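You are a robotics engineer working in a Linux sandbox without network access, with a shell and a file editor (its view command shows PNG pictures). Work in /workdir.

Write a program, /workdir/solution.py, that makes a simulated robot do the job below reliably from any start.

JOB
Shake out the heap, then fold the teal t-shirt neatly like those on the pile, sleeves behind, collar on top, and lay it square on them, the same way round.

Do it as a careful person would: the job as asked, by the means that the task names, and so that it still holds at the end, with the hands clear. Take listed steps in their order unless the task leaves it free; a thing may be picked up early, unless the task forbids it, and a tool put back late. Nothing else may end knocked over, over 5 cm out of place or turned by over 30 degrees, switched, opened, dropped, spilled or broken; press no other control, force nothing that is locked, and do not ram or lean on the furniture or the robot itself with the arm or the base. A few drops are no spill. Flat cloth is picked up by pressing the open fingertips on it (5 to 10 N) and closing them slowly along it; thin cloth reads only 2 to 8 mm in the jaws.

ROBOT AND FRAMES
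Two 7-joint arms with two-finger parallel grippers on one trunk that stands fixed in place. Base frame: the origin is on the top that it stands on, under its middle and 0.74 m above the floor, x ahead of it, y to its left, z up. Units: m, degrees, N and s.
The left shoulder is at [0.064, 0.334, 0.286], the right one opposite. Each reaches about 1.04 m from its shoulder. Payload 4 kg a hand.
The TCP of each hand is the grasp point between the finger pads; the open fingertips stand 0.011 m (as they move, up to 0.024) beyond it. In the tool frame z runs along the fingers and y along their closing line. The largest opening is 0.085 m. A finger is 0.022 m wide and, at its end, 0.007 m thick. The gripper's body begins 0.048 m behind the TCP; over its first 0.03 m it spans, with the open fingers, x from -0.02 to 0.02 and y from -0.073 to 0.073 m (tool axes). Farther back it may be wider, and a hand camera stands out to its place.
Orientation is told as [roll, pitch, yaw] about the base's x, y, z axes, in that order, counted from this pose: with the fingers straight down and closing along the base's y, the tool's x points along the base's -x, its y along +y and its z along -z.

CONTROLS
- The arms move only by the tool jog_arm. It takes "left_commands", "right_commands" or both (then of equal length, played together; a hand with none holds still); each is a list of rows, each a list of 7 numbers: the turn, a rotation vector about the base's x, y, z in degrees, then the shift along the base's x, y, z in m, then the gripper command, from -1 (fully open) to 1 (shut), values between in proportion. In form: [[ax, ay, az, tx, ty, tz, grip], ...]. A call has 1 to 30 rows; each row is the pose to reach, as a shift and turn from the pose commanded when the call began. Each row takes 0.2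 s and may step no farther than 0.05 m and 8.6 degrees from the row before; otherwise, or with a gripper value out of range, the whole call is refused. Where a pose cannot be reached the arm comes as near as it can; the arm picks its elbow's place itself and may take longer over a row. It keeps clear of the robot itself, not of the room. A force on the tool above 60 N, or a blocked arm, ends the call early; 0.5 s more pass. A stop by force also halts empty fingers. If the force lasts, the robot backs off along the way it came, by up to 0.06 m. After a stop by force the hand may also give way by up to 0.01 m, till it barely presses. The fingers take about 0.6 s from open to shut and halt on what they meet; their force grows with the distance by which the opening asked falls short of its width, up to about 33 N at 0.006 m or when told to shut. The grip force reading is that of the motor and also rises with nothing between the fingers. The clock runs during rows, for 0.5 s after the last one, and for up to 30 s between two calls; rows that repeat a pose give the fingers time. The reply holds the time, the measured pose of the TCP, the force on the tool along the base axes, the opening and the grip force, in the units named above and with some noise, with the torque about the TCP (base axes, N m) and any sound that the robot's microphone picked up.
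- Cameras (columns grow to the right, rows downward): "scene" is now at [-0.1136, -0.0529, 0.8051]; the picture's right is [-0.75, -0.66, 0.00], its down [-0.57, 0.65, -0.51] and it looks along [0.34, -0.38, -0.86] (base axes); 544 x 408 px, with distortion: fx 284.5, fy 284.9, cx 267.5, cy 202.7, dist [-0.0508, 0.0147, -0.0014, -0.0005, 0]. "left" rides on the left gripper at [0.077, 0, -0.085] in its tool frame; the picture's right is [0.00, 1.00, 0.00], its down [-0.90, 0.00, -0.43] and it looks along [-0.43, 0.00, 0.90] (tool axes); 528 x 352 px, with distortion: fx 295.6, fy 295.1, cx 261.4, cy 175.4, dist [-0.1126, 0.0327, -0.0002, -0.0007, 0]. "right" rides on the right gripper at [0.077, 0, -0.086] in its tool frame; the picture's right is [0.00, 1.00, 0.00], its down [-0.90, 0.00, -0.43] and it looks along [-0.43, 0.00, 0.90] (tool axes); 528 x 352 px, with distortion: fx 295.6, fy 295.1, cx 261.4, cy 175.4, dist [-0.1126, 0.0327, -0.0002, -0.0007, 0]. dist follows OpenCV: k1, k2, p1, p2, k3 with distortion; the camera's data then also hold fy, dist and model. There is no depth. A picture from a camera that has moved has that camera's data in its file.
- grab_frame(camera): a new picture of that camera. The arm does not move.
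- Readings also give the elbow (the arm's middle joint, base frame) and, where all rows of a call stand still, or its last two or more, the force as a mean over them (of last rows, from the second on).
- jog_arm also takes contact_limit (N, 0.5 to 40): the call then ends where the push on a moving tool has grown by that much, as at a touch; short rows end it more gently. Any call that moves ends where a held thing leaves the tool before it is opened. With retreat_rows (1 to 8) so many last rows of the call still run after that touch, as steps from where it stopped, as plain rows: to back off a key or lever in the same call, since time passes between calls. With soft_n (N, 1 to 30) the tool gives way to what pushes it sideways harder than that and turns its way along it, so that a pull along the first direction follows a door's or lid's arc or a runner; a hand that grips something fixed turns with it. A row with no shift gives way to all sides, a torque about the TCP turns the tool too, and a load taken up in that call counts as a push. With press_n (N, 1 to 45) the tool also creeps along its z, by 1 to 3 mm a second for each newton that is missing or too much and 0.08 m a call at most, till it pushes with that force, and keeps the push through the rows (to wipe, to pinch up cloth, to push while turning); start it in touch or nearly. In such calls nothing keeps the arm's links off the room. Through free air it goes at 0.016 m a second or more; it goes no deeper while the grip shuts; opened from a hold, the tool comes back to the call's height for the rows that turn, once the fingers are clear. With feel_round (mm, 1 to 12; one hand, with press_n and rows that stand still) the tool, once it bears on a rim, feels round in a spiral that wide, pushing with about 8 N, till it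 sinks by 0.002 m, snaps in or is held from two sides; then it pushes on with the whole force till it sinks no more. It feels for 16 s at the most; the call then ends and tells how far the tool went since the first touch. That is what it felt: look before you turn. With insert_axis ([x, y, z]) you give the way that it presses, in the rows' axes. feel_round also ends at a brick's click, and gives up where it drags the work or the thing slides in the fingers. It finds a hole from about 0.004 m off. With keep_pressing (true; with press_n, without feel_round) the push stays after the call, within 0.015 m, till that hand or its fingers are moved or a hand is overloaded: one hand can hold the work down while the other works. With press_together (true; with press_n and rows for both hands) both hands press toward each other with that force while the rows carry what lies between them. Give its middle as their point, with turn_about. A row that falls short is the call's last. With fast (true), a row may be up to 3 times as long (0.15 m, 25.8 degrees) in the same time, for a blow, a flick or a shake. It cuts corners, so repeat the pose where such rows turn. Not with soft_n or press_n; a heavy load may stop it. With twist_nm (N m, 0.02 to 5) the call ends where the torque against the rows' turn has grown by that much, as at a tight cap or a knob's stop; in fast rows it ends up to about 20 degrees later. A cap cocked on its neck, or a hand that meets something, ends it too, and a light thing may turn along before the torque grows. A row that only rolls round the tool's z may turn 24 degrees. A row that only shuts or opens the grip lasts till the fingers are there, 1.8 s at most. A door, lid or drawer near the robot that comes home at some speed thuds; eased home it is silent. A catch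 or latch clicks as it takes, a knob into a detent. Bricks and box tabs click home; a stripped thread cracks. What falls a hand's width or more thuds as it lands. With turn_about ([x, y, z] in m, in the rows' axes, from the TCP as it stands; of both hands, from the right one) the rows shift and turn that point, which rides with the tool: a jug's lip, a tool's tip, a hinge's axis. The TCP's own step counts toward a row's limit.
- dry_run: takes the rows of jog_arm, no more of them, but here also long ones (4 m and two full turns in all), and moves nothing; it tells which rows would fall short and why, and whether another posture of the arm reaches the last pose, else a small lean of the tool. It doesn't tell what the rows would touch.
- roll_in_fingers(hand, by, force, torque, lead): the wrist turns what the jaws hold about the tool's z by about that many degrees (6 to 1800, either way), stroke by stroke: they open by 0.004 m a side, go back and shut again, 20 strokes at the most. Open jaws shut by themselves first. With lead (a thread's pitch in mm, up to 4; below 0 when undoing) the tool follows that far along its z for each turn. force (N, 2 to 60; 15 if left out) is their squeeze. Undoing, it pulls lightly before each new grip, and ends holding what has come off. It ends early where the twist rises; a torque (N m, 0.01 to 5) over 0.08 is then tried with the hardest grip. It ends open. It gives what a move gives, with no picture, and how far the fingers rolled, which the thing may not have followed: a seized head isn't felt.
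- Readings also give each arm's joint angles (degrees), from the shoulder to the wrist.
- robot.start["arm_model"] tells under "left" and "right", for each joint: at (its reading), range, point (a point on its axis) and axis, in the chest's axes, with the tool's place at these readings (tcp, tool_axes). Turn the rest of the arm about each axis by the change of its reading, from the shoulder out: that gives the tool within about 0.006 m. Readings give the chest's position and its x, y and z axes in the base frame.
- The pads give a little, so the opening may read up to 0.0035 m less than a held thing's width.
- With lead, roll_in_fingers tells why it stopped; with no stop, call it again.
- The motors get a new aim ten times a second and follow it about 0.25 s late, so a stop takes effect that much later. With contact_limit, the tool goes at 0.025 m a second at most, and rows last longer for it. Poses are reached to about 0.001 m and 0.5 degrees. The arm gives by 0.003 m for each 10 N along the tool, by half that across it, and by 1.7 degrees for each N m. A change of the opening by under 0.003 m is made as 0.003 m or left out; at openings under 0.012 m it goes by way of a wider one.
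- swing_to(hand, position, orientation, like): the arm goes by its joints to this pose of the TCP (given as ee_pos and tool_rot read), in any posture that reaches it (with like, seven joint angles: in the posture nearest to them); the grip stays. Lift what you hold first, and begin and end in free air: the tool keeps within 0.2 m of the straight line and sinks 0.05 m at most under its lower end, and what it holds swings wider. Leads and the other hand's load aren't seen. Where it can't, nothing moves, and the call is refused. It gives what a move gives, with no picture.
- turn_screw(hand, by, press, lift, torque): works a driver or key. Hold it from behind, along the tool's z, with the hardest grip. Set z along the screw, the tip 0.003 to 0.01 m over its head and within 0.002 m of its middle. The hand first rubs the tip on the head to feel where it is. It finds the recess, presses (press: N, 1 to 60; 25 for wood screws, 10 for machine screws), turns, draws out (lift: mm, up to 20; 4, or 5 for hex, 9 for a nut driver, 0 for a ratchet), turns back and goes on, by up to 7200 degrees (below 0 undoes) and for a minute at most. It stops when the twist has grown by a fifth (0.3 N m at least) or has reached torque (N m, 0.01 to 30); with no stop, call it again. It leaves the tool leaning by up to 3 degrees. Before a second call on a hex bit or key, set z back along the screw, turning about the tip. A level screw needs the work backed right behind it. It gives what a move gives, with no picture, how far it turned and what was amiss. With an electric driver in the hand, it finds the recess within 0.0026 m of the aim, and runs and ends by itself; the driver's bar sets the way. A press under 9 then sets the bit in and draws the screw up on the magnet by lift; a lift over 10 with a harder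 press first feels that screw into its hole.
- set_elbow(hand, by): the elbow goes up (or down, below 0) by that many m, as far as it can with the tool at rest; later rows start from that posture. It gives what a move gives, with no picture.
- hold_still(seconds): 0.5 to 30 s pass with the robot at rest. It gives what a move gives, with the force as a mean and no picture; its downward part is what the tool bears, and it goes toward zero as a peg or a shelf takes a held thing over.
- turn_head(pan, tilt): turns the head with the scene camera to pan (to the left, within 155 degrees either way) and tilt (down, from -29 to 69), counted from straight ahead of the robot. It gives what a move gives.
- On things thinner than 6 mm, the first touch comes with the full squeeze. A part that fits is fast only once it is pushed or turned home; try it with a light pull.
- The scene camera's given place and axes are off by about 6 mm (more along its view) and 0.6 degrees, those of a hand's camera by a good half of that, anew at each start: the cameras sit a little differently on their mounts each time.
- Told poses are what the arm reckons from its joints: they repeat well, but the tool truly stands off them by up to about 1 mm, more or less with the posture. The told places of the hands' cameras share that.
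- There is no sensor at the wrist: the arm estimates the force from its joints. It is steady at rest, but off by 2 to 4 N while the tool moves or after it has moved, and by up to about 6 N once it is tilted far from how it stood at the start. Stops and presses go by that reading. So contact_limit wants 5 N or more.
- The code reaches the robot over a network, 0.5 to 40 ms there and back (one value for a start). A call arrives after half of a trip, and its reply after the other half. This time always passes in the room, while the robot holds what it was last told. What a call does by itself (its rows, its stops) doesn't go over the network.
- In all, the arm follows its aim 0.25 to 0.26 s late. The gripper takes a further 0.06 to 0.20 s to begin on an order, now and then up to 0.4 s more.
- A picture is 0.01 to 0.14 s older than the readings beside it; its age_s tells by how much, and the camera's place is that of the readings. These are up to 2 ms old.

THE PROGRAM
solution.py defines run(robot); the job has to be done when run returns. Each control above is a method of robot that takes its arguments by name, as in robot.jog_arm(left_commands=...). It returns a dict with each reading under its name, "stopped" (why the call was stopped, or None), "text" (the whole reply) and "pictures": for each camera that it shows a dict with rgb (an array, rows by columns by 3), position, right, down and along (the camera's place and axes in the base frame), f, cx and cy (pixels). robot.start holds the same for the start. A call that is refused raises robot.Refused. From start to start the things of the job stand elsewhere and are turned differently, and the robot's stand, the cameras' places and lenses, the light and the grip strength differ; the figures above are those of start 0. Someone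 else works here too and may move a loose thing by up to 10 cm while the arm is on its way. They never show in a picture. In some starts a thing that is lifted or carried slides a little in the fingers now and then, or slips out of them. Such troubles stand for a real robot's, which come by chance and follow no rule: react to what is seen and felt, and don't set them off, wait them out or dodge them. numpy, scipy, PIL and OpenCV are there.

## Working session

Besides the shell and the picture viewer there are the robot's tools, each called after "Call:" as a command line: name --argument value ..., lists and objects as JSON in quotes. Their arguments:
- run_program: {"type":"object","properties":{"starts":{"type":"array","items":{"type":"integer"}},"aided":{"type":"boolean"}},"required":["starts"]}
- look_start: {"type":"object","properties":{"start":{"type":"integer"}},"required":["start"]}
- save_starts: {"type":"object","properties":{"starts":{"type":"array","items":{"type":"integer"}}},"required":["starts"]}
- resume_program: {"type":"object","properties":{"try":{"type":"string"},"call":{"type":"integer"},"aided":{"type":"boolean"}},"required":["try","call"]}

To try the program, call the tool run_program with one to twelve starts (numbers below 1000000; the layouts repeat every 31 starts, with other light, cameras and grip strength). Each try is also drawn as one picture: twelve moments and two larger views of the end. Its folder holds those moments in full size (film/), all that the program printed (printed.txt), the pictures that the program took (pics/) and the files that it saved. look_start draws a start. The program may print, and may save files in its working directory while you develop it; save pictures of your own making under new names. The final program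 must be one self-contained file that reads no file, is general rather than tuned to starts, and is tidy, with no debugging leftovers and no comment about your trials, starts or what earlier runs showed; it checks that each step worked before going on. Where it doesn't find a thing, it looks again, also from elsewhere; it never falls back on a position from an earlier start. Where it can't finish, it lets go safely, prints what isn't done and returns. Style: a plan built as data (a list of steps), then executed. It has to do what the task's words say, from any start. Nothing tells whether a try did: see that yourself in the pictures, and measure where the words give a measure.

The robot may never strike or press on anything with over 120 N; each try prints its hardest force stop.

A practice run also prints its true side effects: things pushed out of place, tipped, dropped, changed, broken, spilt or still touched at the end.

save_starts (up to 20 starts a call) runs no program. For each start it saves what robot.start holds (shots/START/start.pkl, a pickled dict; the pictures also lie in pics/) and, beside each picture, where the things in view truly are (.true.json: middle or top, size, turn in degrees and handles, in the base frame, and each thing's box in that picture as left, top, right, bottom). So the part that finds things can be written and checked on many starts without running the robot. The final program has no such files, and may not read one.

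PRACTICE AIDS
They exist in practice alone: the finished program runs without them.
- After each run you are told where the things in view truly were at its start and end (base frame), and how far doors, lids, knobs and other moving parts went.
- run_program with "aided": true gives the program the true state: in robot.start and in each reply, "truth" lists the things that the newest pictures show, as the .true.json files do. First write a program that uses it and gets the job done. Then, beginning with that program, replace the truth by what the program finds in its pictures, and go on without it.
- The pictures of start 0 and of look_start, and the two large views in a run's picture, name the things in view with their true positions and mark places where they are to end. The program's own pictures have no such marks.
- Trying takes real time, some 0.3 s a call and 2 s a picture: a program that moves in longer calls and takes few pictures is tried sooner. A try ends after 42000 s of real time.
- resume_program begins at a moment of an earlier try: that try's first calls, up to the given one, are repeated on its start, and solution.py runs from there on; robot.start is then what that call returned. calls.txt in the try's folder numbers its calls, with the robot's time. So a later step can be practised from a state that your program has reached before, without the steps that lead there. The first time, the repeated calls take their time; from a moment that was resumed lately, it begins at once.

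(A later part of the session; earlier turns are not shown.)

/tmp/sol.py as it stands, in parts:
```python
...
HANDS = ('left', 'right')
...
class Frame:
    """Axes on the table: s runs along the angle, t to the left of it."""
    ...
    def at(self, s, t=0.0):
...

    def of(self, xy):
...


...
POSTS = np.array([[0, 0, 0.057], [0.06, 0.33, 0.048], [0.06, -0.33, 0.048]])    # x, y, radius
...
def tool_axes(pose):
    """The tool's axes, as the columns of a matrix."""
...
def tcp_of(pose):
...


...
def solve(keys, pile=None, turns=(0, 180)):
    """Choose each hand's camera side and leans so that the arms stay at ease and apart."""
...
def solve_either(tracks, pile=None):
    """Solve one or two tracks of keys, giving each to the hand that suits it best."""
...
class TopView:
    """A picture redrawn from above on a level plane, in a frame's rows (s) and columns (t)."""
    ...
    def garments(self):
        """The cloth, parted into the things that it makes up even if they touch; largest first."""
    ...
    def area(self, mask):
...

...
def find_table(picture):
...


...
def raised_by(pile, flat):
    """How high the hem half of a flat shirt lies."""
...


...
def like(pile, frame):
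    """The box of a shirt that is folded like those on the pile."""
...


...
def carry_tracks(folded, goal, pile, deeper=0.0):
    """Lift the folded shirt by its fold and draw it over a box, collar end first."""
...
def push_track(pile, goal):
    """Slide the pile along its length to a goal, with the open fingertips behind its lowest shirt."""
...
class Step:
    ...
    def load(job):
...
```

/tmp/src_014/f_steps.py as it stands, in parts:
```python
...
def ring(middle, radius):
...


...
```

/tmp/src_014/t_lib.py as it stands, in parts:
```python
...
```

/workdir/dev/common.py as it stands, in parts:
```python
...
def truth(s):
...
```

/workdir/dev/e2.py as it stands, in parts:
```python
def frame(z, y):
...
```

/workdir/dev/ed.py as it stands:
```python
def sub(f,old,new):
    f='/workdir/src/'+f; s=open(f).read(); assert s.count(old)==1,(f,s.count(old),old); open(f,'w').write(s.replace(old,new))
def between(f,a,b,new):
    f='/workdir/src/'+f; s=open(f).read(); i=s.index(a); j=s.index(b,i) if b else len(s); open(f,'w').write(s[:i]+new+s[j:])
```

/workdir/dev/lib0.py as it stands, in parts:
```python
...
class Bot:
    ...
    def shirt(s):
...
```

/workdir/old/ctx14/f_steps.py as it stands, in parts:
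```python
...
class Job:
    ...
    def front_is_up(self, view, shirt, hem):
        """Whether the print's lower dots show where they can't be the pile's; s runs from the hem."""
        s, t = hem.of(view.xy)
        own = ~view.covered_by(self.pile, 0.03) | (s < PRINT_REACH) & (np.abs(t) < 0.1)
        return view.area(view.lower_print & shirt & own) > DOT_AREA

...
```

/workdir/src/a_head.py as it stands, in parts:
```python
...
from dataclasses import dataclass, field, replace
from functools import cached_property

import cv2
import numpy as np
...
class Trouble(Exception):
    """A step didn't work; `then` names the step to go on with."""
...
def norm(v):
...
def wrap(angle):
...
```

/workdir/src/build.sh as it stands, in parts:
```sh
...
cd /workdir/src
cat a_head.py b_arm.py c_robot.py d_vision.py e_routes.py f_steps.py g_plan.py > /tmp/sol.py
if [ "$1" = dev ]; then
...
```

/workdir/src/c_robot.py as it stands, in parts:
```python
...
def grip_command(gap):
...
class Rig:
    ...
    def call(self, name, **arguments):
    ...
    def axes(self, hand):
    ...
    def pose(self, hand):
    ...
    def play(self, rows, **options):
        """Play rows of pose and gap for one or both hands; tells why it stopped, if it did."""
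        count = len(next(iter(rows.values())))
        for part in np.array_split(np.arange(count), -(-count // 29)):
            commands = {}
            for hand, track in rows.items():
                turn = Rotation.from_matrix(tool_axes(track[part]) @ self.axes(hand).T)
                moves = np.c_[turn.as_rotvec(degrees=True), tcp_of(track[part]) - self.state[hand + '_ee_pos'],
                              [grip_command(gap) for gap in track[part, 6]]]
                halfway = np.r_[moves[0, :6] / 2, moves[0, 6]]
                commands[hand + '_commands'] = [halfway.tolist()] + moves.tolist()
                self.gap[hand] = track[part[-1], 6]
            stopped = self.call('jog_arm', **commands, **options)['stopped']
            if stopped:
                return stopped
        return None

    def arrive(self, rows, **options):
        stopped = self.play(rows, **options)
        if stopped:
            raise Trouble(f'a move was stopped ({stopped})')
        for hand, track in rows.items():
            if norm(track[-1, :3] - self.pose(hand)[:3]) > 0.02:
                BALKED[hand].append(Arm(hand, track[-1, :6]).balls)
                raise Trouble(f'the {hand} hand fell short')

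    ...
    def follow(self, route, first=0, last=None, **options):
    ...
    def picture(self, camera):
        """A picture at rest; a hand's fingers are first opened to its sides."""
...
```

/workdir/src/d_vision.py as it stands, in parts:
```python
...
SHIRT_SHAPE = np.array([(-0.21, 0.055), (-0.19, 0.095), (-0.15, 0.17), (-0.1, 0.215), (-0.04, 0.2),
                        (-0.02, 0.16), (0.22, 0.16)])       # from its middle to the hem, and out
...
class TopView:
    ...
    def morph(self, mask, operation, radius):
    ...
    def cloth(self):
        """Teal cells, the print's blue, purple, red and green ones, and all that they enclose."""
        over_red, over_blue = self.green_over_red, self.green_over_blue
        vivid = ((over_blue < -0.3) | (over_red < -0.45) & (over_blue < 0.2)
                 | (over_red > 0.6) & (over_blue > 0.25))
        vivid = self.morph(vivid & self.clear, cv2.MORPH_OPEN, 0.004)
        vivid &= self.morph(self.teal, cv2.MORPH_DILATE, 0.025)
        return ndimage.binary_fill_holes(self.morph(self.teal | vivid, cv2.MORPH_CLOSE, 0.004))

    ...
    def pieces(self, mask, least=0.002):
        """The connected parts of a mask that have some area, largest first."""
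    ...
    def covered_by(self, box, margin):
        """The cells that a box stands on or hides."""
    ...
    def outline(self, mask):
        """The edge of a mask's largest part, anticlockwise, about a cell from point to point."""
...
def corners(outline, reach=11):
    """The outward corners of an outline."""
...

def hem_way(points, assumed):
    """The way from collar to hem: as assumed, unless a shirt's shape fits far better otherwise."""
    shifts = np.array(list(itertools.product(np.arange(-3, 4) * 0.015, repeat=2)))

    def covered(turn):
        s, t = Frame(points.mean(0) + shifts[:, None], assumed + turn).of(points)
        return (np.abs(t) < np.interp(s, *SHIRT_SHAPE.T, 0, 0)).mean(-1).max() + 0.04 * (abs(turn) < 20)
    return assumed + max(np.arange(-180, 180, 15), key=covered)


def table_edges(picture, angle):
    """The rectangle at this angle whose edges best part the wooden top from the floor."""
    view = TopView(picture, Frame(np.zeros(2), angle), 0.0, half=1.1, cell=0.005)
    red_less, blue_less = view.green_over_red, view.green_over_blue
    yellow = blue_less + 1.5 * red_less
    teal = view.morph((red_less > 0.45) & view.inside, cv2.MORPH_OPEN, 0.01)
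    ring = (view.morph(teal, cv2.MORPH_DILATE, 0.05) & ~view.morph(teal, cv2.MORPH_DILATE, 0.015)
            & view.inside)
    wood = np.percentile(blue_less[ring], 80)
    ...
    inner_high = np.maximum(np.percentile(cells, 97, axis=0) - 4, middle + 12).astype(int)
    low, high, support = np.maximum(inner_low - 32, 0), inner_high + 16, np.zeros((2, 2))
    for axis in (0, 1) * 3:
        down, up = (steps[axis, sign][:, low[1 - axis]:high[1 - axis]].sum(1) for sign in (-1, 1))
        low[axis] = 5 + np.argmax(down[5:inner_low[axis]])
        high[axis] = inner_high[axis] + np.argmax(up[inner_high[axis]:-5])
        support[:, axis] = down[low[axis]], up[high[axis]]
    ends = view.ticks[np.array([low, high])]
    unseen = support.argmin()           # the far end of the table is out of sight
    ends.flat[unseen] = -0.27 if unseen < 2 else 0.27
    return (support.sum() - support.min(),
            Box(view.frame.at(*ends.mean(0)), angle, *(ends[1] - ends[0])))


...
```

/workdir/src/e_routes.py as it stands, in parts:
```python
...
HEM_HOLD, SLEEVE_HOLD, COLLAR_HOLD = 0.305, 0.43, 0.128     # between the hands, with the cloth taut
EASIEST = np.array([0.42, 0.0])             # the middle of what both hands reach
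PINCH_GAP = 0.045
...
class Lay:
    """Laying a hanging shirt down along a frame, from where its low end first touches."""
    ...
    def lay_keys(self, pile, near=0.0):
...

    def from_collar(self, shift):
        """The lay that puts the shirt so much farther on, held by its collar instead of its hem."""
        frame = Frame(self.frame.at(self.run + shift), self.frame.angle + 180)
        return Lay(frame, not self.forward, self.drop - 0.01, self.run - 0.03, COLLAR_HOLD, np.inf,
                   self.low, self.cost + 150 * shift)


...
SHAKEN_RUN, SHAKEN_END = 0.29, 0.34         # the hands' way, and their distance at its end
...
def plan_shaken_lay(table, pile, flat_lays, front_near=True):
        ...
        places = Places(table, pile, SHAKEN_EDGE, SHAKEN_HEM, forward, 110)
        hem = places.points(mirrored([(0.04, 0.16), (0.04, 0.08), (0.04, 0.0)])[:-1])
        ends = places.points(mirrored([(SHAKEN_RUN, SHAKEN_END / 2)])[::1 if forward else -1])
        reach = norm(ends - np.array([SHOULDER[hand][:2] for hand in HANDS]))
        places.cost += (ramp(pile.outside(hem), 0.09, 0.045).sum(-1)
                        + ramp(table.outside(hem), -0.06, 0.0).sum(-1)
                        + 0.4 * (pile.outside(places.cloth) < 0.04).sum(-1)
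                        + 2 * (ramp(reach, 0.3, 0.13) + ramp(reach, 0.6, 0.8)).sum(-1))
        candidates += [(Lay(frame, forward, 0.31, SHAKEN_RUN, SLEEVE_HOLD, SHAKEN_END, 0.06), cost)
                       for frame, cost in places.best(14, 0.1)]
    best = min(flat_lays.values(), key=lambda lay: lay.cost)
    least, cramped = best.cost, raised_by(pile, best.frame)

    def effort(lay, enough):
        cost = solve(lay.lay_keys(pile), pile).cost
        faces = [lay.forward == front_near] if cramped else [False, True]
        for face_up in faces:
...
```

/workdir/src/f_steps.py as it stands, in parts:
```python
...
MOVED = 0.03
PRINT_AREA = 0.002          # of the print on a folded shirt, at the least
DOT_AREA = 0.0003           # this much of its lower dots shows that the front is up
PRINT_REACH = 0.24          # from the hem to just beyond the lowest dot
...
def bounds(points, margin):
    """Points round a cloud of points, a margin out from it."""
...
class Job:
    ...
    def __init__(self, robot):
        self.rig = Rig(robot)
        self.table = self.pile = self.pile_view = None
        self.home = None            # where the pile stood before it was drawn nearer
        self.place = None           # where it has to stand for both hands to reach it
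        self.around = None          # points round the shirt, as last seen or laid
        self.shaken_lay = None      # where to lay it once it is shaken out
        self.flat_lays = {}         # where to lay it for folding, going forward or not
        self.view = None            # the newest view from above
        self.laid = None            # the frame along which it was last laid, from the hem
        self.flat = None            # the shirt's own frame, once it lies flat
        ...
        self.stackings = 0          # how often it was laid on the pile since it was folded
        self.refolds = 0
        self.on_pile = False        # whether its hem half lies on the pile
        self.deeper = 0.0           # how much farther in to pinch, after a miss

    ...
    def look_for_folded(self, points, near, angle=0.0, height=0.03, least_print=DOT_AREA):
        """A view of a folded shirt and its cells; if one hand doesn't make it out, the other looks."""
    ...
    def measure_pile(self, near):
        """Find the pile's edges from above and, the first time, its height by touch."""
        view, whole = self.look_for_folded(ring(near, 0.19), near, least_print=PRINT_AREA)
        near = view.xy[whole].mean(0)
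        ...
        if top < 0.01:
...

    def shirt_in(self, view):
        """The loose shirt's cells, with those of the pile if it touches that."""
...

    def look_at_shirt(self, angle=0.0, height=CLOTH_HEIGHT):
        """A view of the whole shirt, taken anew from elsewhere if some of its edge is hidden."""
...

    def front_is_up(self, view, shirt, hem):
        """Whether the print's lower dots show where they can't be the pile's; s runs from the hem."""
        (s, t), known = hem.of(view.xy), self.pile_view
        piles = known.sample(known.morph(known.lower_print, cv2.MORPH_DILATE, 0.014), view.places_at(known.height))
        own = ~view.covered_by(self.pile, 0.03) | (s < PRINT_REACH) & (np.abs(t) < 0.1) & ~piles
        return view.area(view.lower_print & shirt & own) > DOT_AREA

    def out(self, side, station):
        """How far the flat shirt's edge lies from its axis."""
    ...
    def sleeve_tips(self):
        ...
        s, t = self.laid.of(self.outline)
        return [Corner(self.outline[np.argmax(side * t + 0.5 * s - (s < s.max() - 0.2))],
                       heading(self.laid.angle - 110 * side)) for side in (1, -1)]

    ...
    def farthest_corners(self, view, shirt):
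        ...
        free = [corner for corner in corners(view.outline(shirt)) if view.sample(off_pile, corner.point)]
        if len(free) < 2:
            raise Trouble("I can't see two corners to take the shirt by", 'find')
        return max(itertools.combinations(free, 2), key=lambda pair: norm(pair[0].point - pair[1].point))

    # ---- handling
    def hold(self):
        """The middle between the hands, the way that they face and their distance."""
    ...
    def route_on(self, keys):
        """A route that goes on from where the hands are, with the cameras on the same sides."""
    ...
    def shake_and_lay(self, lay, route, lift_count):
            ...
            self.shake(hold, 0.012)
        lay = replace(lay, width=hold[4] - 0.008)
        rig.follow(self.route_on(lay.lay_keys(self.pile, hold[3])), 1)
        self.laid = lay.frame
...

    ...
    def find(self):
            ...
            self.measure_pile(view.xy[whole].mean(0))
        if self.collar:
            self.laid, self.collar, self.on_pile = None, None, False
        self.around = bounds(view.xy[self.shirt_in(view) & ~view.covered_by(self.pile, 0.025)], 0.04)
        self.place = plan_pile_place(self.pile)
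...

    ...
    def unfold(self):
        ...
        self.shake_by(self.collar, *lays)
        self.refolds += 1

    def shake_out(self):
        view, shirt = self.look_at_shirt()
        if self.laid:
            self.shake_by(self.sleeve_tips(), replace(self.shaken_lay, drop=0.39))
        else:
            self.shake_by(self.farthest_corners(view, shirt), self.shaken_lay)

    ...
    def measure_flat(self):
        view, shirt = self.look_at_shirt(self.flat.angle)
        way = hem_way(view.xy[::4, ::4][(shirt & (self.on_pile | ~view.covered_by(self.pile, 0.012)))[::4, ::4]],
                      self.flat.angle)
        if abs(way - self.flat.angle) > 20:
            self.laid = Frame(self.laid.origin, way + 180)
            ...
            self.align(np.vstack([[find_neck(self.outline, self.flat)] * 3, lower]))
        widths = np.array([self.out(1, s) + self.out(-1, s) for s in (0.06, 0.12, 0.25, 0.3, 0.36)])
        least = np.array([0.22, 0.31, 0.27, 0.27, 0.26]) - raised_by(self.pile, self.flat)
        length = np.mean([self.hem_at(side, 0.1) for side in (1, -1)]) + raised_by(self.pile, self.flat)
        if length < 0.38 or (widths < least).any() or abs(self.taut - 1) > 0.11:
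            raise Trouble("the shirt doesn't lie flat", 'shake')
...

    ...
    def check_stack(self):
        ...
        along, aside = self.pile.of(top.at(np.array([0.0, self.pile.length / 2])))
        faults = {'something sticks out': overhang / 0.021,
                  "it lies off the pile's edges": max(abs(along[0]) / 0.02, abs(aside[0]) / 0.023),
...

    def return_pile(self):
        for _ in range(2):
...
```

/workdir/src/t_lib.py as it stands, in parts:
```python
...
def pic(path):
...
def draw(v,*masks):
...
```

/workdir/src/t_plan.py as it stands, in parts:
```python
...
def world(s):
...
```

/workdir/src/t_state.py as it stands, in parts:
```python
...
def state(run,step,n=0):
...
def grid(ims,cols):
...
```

```bash
cd /workdir/src; cat > /tmp/a.py <<'E'
from t_lib import *
from t_plan import world
from t_state import grid
ims=[]
for s in (14,29,15,0,16,3):
    p=pic(glob.glob(f'/workdir/shots/{s}/pics/*scene.png')[0])
    v=TopView(p,Frame(np.array([0.3,0.0]),0.0),0.0,half=0.9,cell=0.004)
    im=draw(v); tb=find_table(p)
    def px(xy): return tuple(int(round((v.ticks[-1]-c)/v.cell)) for c in v.frame.of(np.array(xy))[::-1])
    c=[px(tb.at(a*tb.length/2,b*tb.width/2)) for a,b in ((1,1),(1,-1),(-1,-1),(-1,1))]
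    cv2.polylines(im,[np.array(c)],True,(0,0,255),1)
    for x,y,r in POSTS: cv2.circle(im,px((x,y)),int(r/0.004),(255,0,0),1)
    cv2.putText(im,str(s),(5,20),0,0.7,(255,255,255),2)
    ims.append(im)
    print(s,[(t['name'],np.round(t['centre'][:2],2).tolist()) for t in truth(s) if 'shirt' not in t['name']])
grid(ims,3)
E
PYTHONPATH=.:../dev:$PYTHONPATH python3 /tmp/a.py
```

```text
14 [('green rinsing cup', [0.45, -0.28]), ('red class paint pot', [0.38, -0.29])]
29 []
15 []
0 []
16 []
3 []
```

View /workdir/pics/v.png

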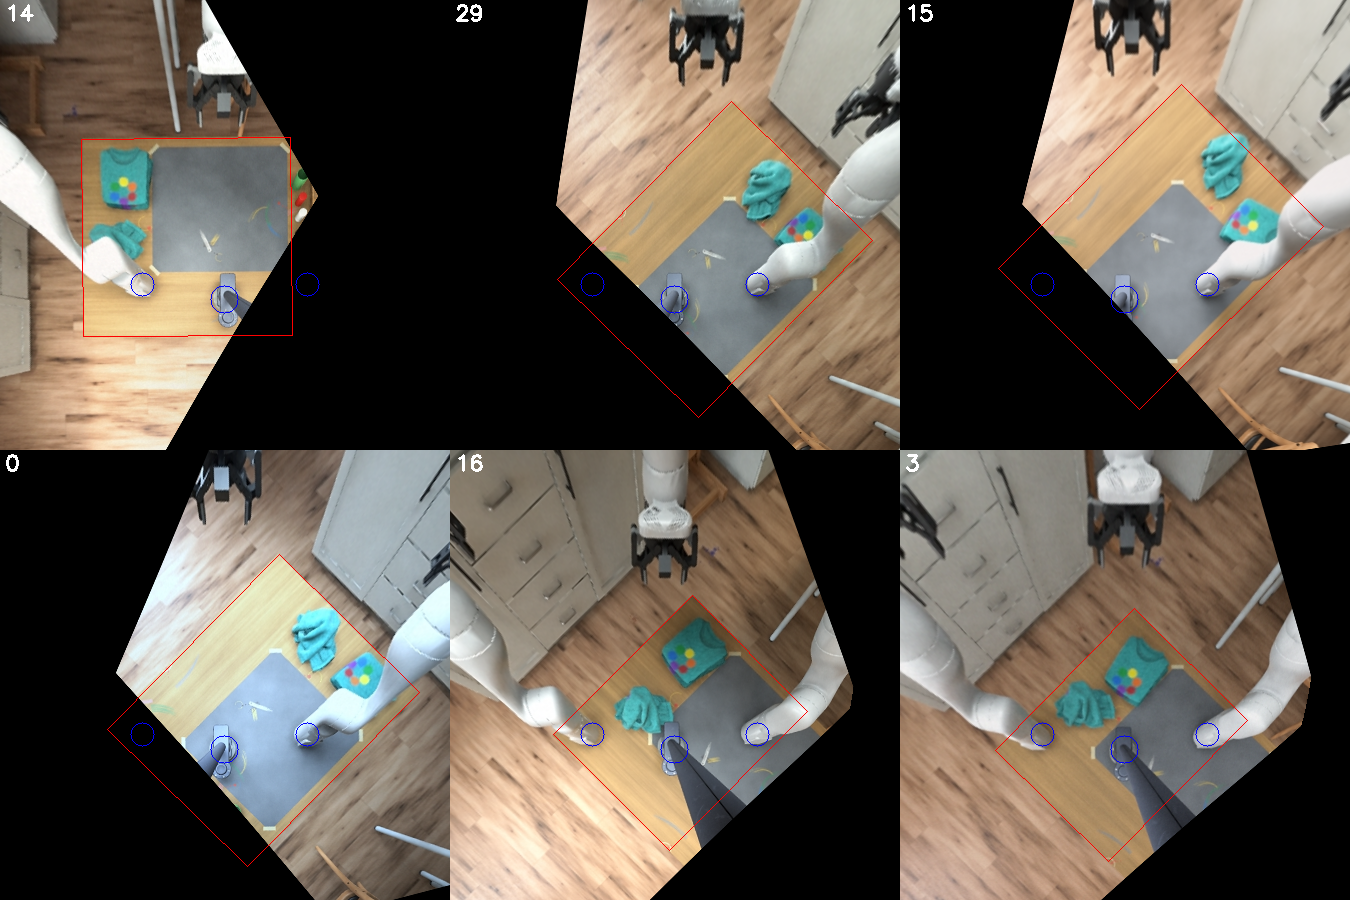

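```bash
cd /workdir; grep -E "STEP|TROUBLE|RESULT|look|box" runs/028_start341/log.txt | cut -c1-150 | tail -22; PYTHONPATH=src:dev:$PYTHONPATH python3 dev/carry.py 028 2>&1 | cut -c1-220 | head -50
```

```text
 240.0  1603    look v07_measure.png left eye [0.374, -0.119, 0.563]
 240.0  1603 STEP left side after call 73
 266.0  1752    look v08_leftside.png left eye [0.376, -0.118, 0.564]
 266.0  1752 STEP right side after call 86
 293.4  1930    look v09_rightside.png left eye [0.313, 0.001, 0.564]
 293.4  1930 STEP trim after call 99
 293.4  1930 STEP half after call 99
 324.0  2380 STEP fetch after call 109
 331.6  2386    look v10_fetch.png right eye [0.241, -0.564, 0.5]
 333.6  2388    look v11_fetch.png right eye [0.241, -0.564, 0.56]
 333.6  2388 TROUBLE I can't make out a folded shirt -> None l w0.0224 g0 z0.180 F[3.3, -1.2, -1.6] r w0.0851 g0 z0.455 F[-0.7, -2.6, -1.5]
 335.5  2389 STEP fetch after call 116
 337.4  2391    look v12_fetch.png right eye [0.241, -0.564, 0.5]
 337.4  2391    box [0.241, -0.563] -141.169 0.215 0.182 sticks 0.0
 337.4  2391 STEP size after call 119
 343.5  2396    look v13_size.png left eye [0.279, -0.024, 0.504]
 343.5  2396    box [0.279, 0.015] 138.606 0.221 0.165 sticks 0.0
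 343.5  2396 STEP stack after call 122
 384.2  2882 STEP check after call 133
 390.6  2887    look v14_check.png right eye [0.24, -0.564, 0.501]
 390.6  2887    RESULT (0.017, 0.018, -0.009, -3.0, 0.131)
 402.3  2896 STEP clear after call 141
== 028_start341
  box 0.221 0.165 pinch [[-91, 44], [-89, -71]] [('0.0061', '11'), ('0.0077', '12')] 
  before hem [[68, 30], [62, -13]] neck [99, 2] corners [[108, 59], [-111, 59], [-109, -82], [107, -63]] top 0.041
  after  hem [[82, 80], [76, 5]] neck [116, 2] corners [[111, 77], [-107, 75], [-95, -66], [110, -91]] top 0.04 0.28
   RESULT 0.017, 0.018, -0.009, -3.0, 0.131
== 028_start344
  box 0.219 0.185 pinch [[-93, 54], [-86, -66]] [('0.0068', '36'), ('0.0077', '24')] 
  before hem [[51, 30], [22, -46]] neck [137, 13] corners [[144, -66], [132, 70], [-104, 84], [-98, -90]] top 0.08
  after  hem [[45, 42], [17, -32]] neck [122, 19] corners [[124, -81], [117, 96], [-114, 95], [-106, -82]] top 0.032 0.31
   RESULT 0.018, 0.032, 0.016, 5.0, 0.136
== 028_start346
  box 0.233 0.178 pinch [[-94, 69], [-99, -51]] [('0.0048', '44'), ('0.0081', '21')] 
  before hem [[71, 13], [61, -29]] neck [109, -15] corners [[-113, -78], [114, -80], [101, 64], [-103, 89]] top 0.042
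  after  hem [[73, 44], [59, -45]] neck [103, -21] corners [[95, -97], [77, 103], [-114, 81], [-116, -88]] top 0.041 0.28
   RESULT 0.012, -0.01, -0.014, -3.0, 0.128
== 028_start349
  box 0.244 0.185 pinch [[-101, 64], [-103, -56]] [('0.0081', '19'), ('0.0084', '23')] 
  before hem [[45, 27], [34, -33]] neck [123, -1] corners [[-118, -92], [110, -75], [111, 80], [-120, 80]] top 0.037
  after  hem [[47, 43], [28, -46]] neck [114, -14] corners [[87, 99], [-123, 68], [-119, -106], [92, -109]] top 0.034 0.33
   RESULT 0.019, -0.002, -0.014, -3.0, 0.132
== 028_start354
  box 0.229 0.173 pinch [[-93, 63], [-95, -57]] [('0.0068', '20'), ('0.0072', '37')] 
  before hem [[59, 31], [51, -19]] neck [118, 2] corners [[-106, -87], [104, -72], [105, 71], [-105, 86]] top 0.042
  after  hem [[52, 11], [22, -43]] neck [109, -16] corners [[102, 67], [-117, 65], [-119, -96], [91, -114]] top 0.041 0.29
   RESULT 0.018, 0.004, -0.014, -2.0, 0.141
== 028_start356
  box 0.229 0.166 pinch [[-94, 62], [-96, -57]] [('0.0083', '21'), ('0.0077', '22')] 
  before hem [[64, 20], [45, -7]] neck [84, 5] corners [[117, 63], [-102, 85], [-114, -66], [112, -62]] top 0.047
  after  hem [[61, 29], [35, -30]] neck [107, -9] corners [[101, -93], [106, 85], [-105, 86], [-117, -63]] top 0.042 0.27
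   RESULT 0.012, 0.01, -0.006, -3.0, 0.107
== 028_start357
  box 0.222 0.188 pinch [[-96, 69], [-84, -51]] [('0.0068', '42'), ('0.0064', '6')] 
  before hem [[61, -19], [-32, -161]] neck [115, 80] corners [[117, 83], [-112, 71], [-105, -133], [83, -109]] top 0.088
  after  hem [[84, -24], [-8, -103]] neck [114, 85] corners [[114, 85], [-111, 76], [-85, -121], [95, -89]] top 0.038 0.31
   RESULT 0.026, -0.014, 0.071, 16.0, 0.326
== 028_start359
  box 0.221 0.187 pinch [[-93, 54], [-89, -66]] [('0.0080', '39'), ('0.0088', '24')] 
  before hem [[45, 32], [42, -43]] neck [114, -9] corners [[110, 71], [-109, 84], [-112, -92], [114, -84]] top 0.083
  after  hem [[39, 31], [41, -25]] neck [107, -5] corners [[99, 97], [-113, 99], [-119, -82], [94, -88]] top 0.035 0.3
   RESULT 0.013, 0.0, 0.002, -3.0, 0.132
== 028_start360
  box 0.246 0.17 pinch [[-103, 61], [-104, -58]] [('0.0080', '19'), ('0.0076', '17')] 
  before hem [[55, 23], [47, -22]] neck [114, -6] corners [[133, 46], [-110, 74], [-121, -77], [108, -72]] top 0.043
  after  hem [[65, 47], [38, -34]] neck [110, 0] corners [[105, 80], [-120, 59], [-112, -92], [104, -95]] top 0.039 0.28
   RESULT 0.01, 0.008, -0.01, 1.0, 0.131
== 028_start369
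  box 0.233 0.169 pinch [[-97, 62], [-96, -58]] [('0.0053', '28'), ('0.0064', '42')] 
  before hem [[34, 13], [29, -34]] neck [72, -9] corners [[106, 70], [-112, 86], [-115, -74], [109, -78]] top 0.053
  after  hem [[43, 33], [25, -94]] neck [124, -31] corners [[101, -127], [121, 79], [-109, 85], [-104, -77]] top 0.035 0.32
   RESULT 0.022, 0.034, -0.018, -6.0, 0.152
```

```bash
cd /workdir/src; cat > /tmp/a.py <<'E'
from t_state import *
ims=[]
for run,step,n in (('028_start341','fetch',1),('028_start341','size',0),('028_start341','stack',0),('028_start341','clear',0)):
    j=state(run,step,n); v=j.view; v=TopView(v.picture,v.frame,v.height,half=0.2,cell=0.001)
    print([(round(v.area(g),4),round(v.area(g&v.printed),4)) for g in v.garments()])
    ims.append(draw(v,v.cloth,v.printed))
grid(ims,4)
E
PYTHONPATH=.:../dev:$PYTHONPATH python3 /tmp/a.py
```

```text
[(np.float64(0.0307), np.float64(0.0006))]
[(np.float64(0.036), np.float64(0.0053))]
[(np.float64(0.0319), np.float64(0.0058))]
[(np.float64(0.0376), np.float64(0.0055))]
```

View /workdir/pics/v.png

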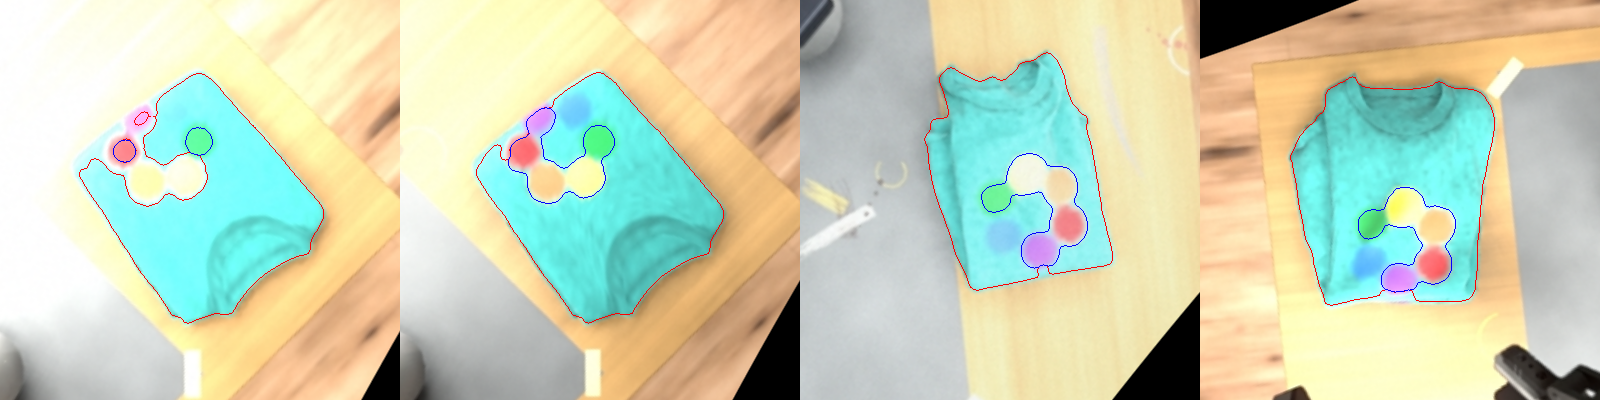

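```bash
cd /workdir; cat > /tmp/a.py <<'E'
import glob,cv2,json,numpy as np,re
for run in ('028_start341',):
    calls=open(f'runs/{run}/calls.txt').read().split('\n'); print(calls[:3])
    for f in sorted(glob.glob(f'runs/{run}/pics/*right.png')):
        im=cv2.imread(f); j=json.load(open(f[:-4]+'.json')) if glob.glob(f[:-4]+'.json') else {}
        print(f.split('/')[-1],im.mean().round(),(im[...,1]>250).mean().round(2),np.round(j.get('position',[0]),2))
for d in sorted(glob.glob('runs/02[78]_*')):
    v=[((cv2.imread(f)[...,1]>250).mean()) for f in glob.glob(d+'/pics/*t.png')]
    if v: print(d[5:],np.round(np.max(v),2),np.round(np.median(v),2),end=' | ')
E
python3 /tmp/a.py
```

```text
['1 7.7 s swing_to', '2 15.7 s swing_to', '3 15.7 s grab_frame']
000_right.png 176.0 0.24 [ 0.28 -0.52  0.44]
020_right.png 185.0 0.23 [ 0.31 -0.65  0.5 ]
024_right.png 182.0 0.25 [ 0.31 -0.66  0.5 ]
028_right.png 193.0 0.35 [ 0.37 -0.44  0.56]
030_right.png 181.0 0.17 [ 0.37 -0.44  0.56]
034_right.png 173.0 0.21 [ 0.25 -0.56  0.5 ]
046_right.png 204.0 0.45 [ 0.43 -0.37  0.38]
054_right.png 189.0 0.31 [ 0.62 -0.34  0.25]
075_right.png 211.0 0.63 [ 0.34 -0.17  0.26]
089_right.png 204.0 0.46 [ 0.38 -0.11  0.56]
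098_right.png 192.0 0.43 [ 0.4  -0.4   0.25]
113_right.png 190.0 0.37 [ 0.65 -0.17  0.26]
128_right.png 194.0 0.31 [ 0.51 -0.29  0.27]
138_right.png 180.0 0.26 [ 0.24 -0.56  0.5 ]
142_right.png 193.0 0.33 [ 0.24 -0.56  0.56]
146_right.png 171.0 0.18 [ 0.24 -0.56  0.5 ]
154_right.png 181.0 0.14 [ 0.28 -0.17  0.24]
165_right.png 169.0 0.14 [ 0.24 -0.56  0.5 ]
170_right.png 151.0 0.12 [-0.04 -0.79  0.18]
027_start311 0.0 0.0 | 027_start312 0.01 0.0 | 027_start313 0.0 0.0 | 027_start314 0.0 0.0 | 027_start316 0.21 0.02 | 027_start321 0.01 0.0 | 027_start322 0.02 0.0 | 027_start325 0.03 0.0 | 027_start326 0.1 0.0 | 027_start328 0.03 0.0 | 027_start331 0.01 0.0 | 027_start336 0.01 0.0 | 028_start341 0.63 0.18 | 028_start344 0.04 0.0 | 028_start346 0.07 0.0 | 028_start349 0.01 0.0 | 028_start354 0.01 0.0 | 028_start355 0.01 0.0 | 028_start356 0.09 0.0 | 028_start357 0.03 0.0 | 028_start359 0.01 0.0 | 028_start360 0.04 0.0 | 028_start369 0.03 0.0 | 028_start370 0.03 0.0 | 
```

```bash
cd /workdir/src; cat > /tmp/e.py <<'E'
from ed import *
# 1
between('f_steps.py',"        (s, t), known = hem.of(view.xy), self.pile_view","        return view.area(view.lower_print & shirt & own)","""        s, t = hem.of(view.xy)
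        own = ~view.covered_by(self.pile, 0.03) | (s < PRINT_REACH) & (np.abs(t) < 0.1)
""")
# 2
sub('d_vision.py',"""    unseen = support.argmin()           # the far end of the table is out of sight
    ends.flat[unseen] = -0.27 if unseen < 2 else 0.27""","""    unseen = support.argmin()           # the far end is out of sight, and other things may stand there
    ends.flat[unseen] = -0.15 if unseen < 2 else 0.15""")
sub('d_vision.py',"""        return ndimage.binary_fill_holes(self.morph(self.teal | vivid, cv2.MORPH_CLOSE, 0.004))""",
"""        closed, bridged = (self.morph(self.teal | vivid, cv2.MORPH_CLOSE, gap) for gap in (0.004, 0.01))
        return ndimage.binary_fill_holes(closed | bridged & self.morph(vivid, cv2.MORPH_DILATE, 0.016))""")
# 5
between('c_robot.py',"        count = len(next(iter(rows.values())))\n        for part","    def arrive",'''        lead = 2                        # so many rows lead to the first one
        while count := len(next(iter(rows.values()))):
            size, commands = ceil(count / ceil(count / (31 - lead))), {}
            for hand, track in rows.items():
                turn = Rotation.from_matrix(tool_axes(track[:size]) @ self.axes(hand).T)
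                moves = np.c_[turn.as_rotvec(degrees=True), tcp_of(track[:size]) - self.state[hand + '_ee_pos'],
                              [grip_command(gap) for gap in track[:size, 6]]]
                lead_in = np.linspace(np.r_[np.zeros(6), moves[0, 6]], moves[0], lead + 1)[1:-1]
                commands[hand + '_commands'] = lead_in.tolist() + moves.tolist()
                self.gap[hand] = track[size - 1, 6]
            if stopped := self.call('jog_arm', **commands, **options)['stopped']:
                return stopped
            misses = np.max([norm(track[:size, :3] - self.pose(hand)[:3]) for hand, track in rows.items()], 0)
            if misses[-1] > 0.02:       # a row that falls short ends its call
                size, lead = misses.argmin() + 1, 4
            rows = {hand: track[size:] for hand, track in rows.items()}
        return None

''')
sub('a_head.py',"from functools import cached_property\n","from functools import cached_property\nfrom math import ceil\n")
# 6
between('f_steps.py',"        faults = {'something sticks out'","    def return_pile",'''        faults = {'something sticks out': overhang / 0.027,
                  "it lies off the pile's edges": max(abs(along[0] - 0.01) / 0.038, abs(aside[0]) / 0.028),
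                  "its collar isn't in the middle": abs(aside[1]) / 0.034,
                  'it lies askew': abs(wrap(top.angle - self.pile.angle)) / 10,
                  "it isn't smooth": misfit / 0.33}
        worst = max(faults, key=faults.get)
        if faults[worst] > (0.8 if self.stackings < 2 else 1):
            raise Trouble(worst, 'top' if self.stackings < 2 else 'unstack')

''')
sub('f_steps.py',"        self.refolds = 0\n","")
sub('f_steps.py',"        self.refolds += 1\n","")
# 7
sub('e_routes.py','''    def from_collar(self, shift):''','''    def held_at(self, width):
        """The lay at the hands' true distance: by sleeves that are still tucked in, the shirt hangs longer."""
        drop = np.interp(width, (0.32, 0.39), SHAKEN_DROP) if self.width == SLEEVE_HOLD else self.drop
        return replace(self, width=width, drop=drop)

    def from_collar(self, shift):''')
sub('e_routes.py',"EASIEST = ","SHAKEN_DROP = 0.39, 0.31                    # how far it hangs from the sleeves, at most and at least\nEASIEST = ")
sub('e_routes.py',"Lay(frame, forward, 0.31, SHAKEN_RUN","Lay(frame, forward, SHAKEN_DROP[1], SHAKEN_RUN")
sub('f_steps.py',"""        lay = replace(lay, width=hold[4] - 0.008)
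        rig.follow(self.route_on(lay.lay_keys(self.pile, hold[3])), 1)""","""        rig.follow(self.route_on(lay.held_at(hold[4] - 0.008).lay_keys(self.pile, hold[3])), 1)""")
sub('f_steps.py',"replace(self.shaken_lay, drop=0.39)","replace(self.shaken_lay, drop=SHAKEN_DROP[0])")
E
PYTHONPATH=.:../dev:$PYTHONPATH python3 /tmp/e.py; grep -h -A14 "STEP shake" ../runs/02[4-8]*/log.txt | grep taut | awk '{print $4}' | sort -n | tr '\n' ' '
cat > /tmp/a.py <<'E'
from t_state import *
ims=[]
for gain in (1,1.12,1.25):
  for run,step,n in (('028_start341','fetch',1),('028_start341','size',0),('028_start341','stack',0),('028_start341','clear',0)):
    j=state(run,step,n); v=j.view; v.picture.rgb=np.minimum(v.picture.rgb*gain,255); v=TopView(v.picture,v.frame,v.height,half=0.2,cell=0.002)
    print([(round(float(v.area(g)),4),round(float(v.area(g&v.printed)),4)) for g in v.garments()],end=' ')
    ims.append(draw(v,v.cloth,v.printed))
grid(ims,4)
E
PYTHONPATH=.:../dev:$PYTHONPATH python3 /tmp/a.py
```

```text
the the 0.222 0.261 0.263 0.263 0.302 0.344 0.348 0.391 0.401 0.401 0.402 0.406 0.406 0.407 0.408 0.41 0.41 0.411 0.416 0.416 0.418 0.419 0.42 0.42 0.42 0.42 0.421 0.421 0.422 0.422 0.423 0.425 0.427 0.429 0.429 0.43 0.43 0.431 0.432 0.432 0.433 0.434 0.434 0.434 0.435 0.435 0.435 0.436 0.438 0.439 0.439 0.439 0.44 0.442 0.446 0.447 0.448 0.466 0.474 0.477 0.48 0.485 0.487 0.521 [(0.0346, 0.0046)] [(0.036, 0.0054)] [(0.0318, 0.0058)] [(0.0376, 0.0055)] [(0.034, 0.0041)] [(0.0355, 0.0053)] [(0.0318, 0.006)] [(0.0374, 0.0056)] [(0.0293, 0.0)] [(0.0344, 0.0045)] [(0.0313, 0.0055)] [(0.0369, 0.0055)] 
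```

View /workdir/pics/v.png

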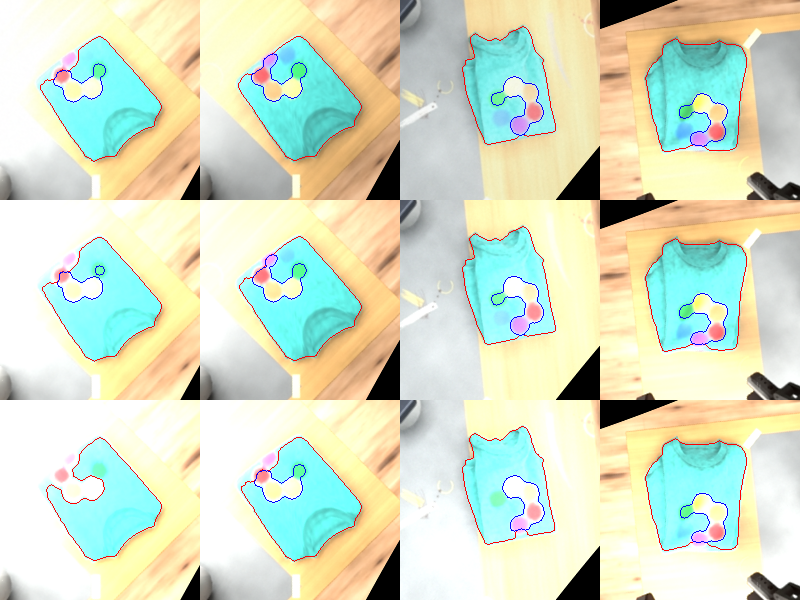

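```bash
cd /workdir/src; cat > /tmp/e.py <<'E'
from ed import *
# 8
between('f_steps.py',"        widths = np.array([self.out(1, s)","        length = np.mean(",'''        outs = np.array([[self.out(side, s) for s in (0.06, 0.12, 0.18, 0.25, 0.3, 0.36)] for side in (1, -1)])
        least = np.array([0.11, 0.155, 0.135, 0.135, 0.135, 0.13]) - raised_by(self.pile, self.flat) / 2
        narrow = (outs.mean(0) < least).any() or (outs[:, 1:3] < [0.14, 0.115]).any()
''')
sub('f_steps.py',"(widths < least).any()","narrow")
# 9
sub('f_steps.py',"side * t + 0.5 * s - (s < s.max() - 0.2)","side * t + 0.35 * s - (s < s.max() - 0.2)")
between('f_steps.py',"    def shirt_in(self, view):","    def look_at_shirt",'''    def loose_in(self, view):
        """The pieces of cloth that lie off the pile, with the pile's cells if they touch that."""
        pile = view.covered_by(self.pile, 0.012)
        return [part for part in view.pieces(view.cloth) if view.area(part & ~pile) > 0.004]

    def shirt_in(self, view):
        parts = self.loose_in(view)
        if not parts:
            raise Trouble("I can't see the shirt", 'find')
        return parts[0]

''')
sub('f_steps.py','''        if len(free) < 2:
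            raise Trouble("I can't see two''','''        if len(free) < 2:
            free = corners(view.outline(shirt & off_pile))
        if len(free) < 2:
            raise Trouble("I can't see two''')
sub('f_steps.py','''        if self.collar:
            self.laid, self.collar, self.on_pile = None, None, False
        self.around = bounds(view.xy[self.shirt_in''','''        if self.folded and not self.loose_in(view):
            self.on_pile = True
            raise Trouble('the shirt has come down on the pile', 'top')
        if self.collar:
            self.laid, self.collar, self.on_pile = None, None, False
        self.around = bounds(view.xy[self.shirt_in''')
sub('f_steps.py','''        view, shirt = self.look_at_shirt()
        if self.laid:''','''        view, shirt = self.look_at_shirt()
        loose = shirt & ~view.covered_by(self.pile, 0.012)
        if not self.laid and view.area(loose) > OPEN_AREA:
            self.laid = Frame(view.frame.origin, hem_way(view, loose) + 180)
        if self.laid:''')
between('f_steps.py',"        way = hem_way(view.xy[::4","        if abs(way - self.flat.angle) > 20",'''        way = hem_way(view, shirt & (self.on_pile | ~view.covered_by(self.pile, 0.012)), self.flat.angle, 0.04)
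''')
between('d_vision.py',"def hem_way(","def table_edges",'''def hem_way(view, shirt, assumed=0.0, trust=0.0):
    """The way from collar to hem at which a shirt's shape covers most of some cells."""
    points = view.xy[::4, ::4][shirt[::4, ::4]]
    shifts = np.array(list(itertools.product(np.arange(-3, 4) * 0.015, repeat=2)))

    def covered(turn):
        s, t = Frame(points.mean(0) + shifts[:, None], assumed + turn).of(points)
        return (np.abs(t) < np.interp(s, *SHIRT_SHAPE.T, 0, 0)).mean(-1).max() + trust * (abs(turn) < 20)
    return assumed + max(np.arange(-180, 180, 15), key=covered)


''')
sub('f_steps.py',"PRINT_AREA = 0.002 ","OPEN_AREA = 0.11            # a shirt that covers this much lies open enough to tell its ends\nPRINT_AREA = 0.002 ")
sub('f_steps.py',"view, whole = self.look_for_folded(ring(near, 0.19), near, least_print=PRINT_AREA)","view, whole = self.look_for_folded(ring(near, 0.19), near, least_print=PRINT_AREA)")
E
PYTHONPATH=.:../dev:$PYTHONPATH python3 /tmp/e.py
cat > /tmp/a.py <<'E'
from t_plan import *
def f(s):
    table,pile=world(s); out=[]
    for way in (0,0.1,0.15,0.2,0.25,0.3):
        place=replace(pile,origin=pile.at(-way)); r=[]
        for more in (0,0.04):
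            b=like(pile,place); b.length+=more
            tr=carry_tracks(b,place,place)
            r+=[solve(dict(zip(o,[t[-8:] for t in tr])),place).cost for o in (HANDS,HANDS[::-1])]
        p=sum(solve_either([push]).cost for push in [push_track(pile, place), push_track(place, pile)]) if way else 0
        out.append('%.2f: %s p%.0f'%(way,'/'.join('%.0f'%min(x,999) for x in r),p))
    return '%2d %s %4.0f  '%(s,pile.origin.round(2),wrap(pile.angle))+' | '.join(out if s in (0,15,19,28,29,30,14) else out[:1])
from multiprocessing import Pool
for l in Pool(2).imap(f,(0,15,19,28,29,30,14,5,7,8,9,10,12,13,17,20,22,23,24,25,27,1,3)): print(l)
E
OMP_NUM_THREADS=1 OPENBLAS_NUM_THREADS=1 PYTHONPATH=.:../dev:$PYTHONPATH python3 /tmp/a.py
```

```text
 0 [ 0.24 -0.56] -142  0.00: 434/9/485/26 p0 | 0.10: 317/4/326/5 p0 | 0.15: 245/3/285/5 p0 | 0.20: 221/2/255/3 p0 | 0.25: 204/2/224/2 p0 | 0.30: 172/2/197/3 p0
15 [ 0.26 -0.52] -123  0.00: 171/9/225/10 p0 | 0.10: 43/5/89/5 p0 | 0.15: 18/4/36/5 p0 | 0.20: 16/4/18/3 p0 | 0.25: 9/3/9/4 p1 | 0.30: 6/3/6/3 p1
19 [ 0.22 -0.47] -139  0.00: 87/24/132/14 p0 | 0.10: 37/6/52/6 p2 | 0.15: 41/4/33/5 p8 | 0.20: 13/3/14/4 p13 | 0.25: 12/3/12/3 p8 | 0.30: 12/3/13/3 p8
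28 [ 0.29 -0.56] -132  0.00: 332/8/383/18 p0 | 0.10: 202/5/247/5 p0 | 0.15: 144/4/190/4 p0 | 0.20: 106/3/142/4 p0 | 0.25: 72/2/110/3 p0 | 0.30: 51/3/87/3 p0
29 [ 0.22 -0.53] -133  0.00: 185/11/234/10 p0 | 0.10: 76/4/122/6 p0 | 0.15: 40/4/75/5 p0 | 0.20: 22/4/41/4 p1 | 0.25: 12/3/15/3 p3 | 0.30: 9/3/10/3 p5
30 [ 0.33 -0.43] -134  0.00: 75/4/116/4 p0 | 0.10: 18/2/40/3 p1 | 0.15: 11/3/26/3 p2 | 0.20: 13/3/17/3 p2 | 0.25: 13/3/14/3 p2 | 0.30: 14/4/15/4 p4
14 [0.48 0.39]   -1  0.00: 2/485/2/688 p0 | 0.10: 3/806/3/730 p66 | 0.15: 4/921/6/943 p51 | 0.20: 11/999/82/999 p247 | 0.25: 300/999/522/999 p266 | 0.30: 758/999/770/999 p197
 5 [ 0.6  -0.24]  -90  0.00: 9/6/36/6 p0
 7 [ 0.48 -0.24]  -84  0.00: 6/4/6/3 p0
 8 [ 0.47 -0.24]  -91  0.00: 6/3/6/4 p0
 9 [ 0.45 -0.22]  -75  0.00: 5/3/5/3 p0
10 [ 0.45 -0.24]  -89  0.00: 6/4/6/4 p0
12 [ 0.52 -0.21]  -87  0.00: 6/4/6/5 p0
13 [ 0.58 -0.24]  -89  0.00: 8/5/20/5 p0
17 [ 0.5  -0.24]  -94  0.00: 7/4/7/4 p0
20 [ 0.42 -0.23]  -81  0.00: 5/3/5/3 p0
22 [ 0.46 -0.22]  -82  0.00: 5/3/5/3 p0
23 [ 0.48 -0.23]  -96  0.00: 6/4/6/4 p0
24 [ 0.48 -0.24]  -84  0.00: 6/4/6/4 p0
25 [ 0.48 -0.23]  -87  0.00: 6/3/6/2 p0
27 [ 0.54 -0.21]  -82  0.00: 6/4/6/4 p0
 1 [ 0.36 -0.11]  -47  0.00: 3/4/3/5 p0
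 3 [ 0.32 -0.06]  -36  0.00: 4/4/4/5 p0
```

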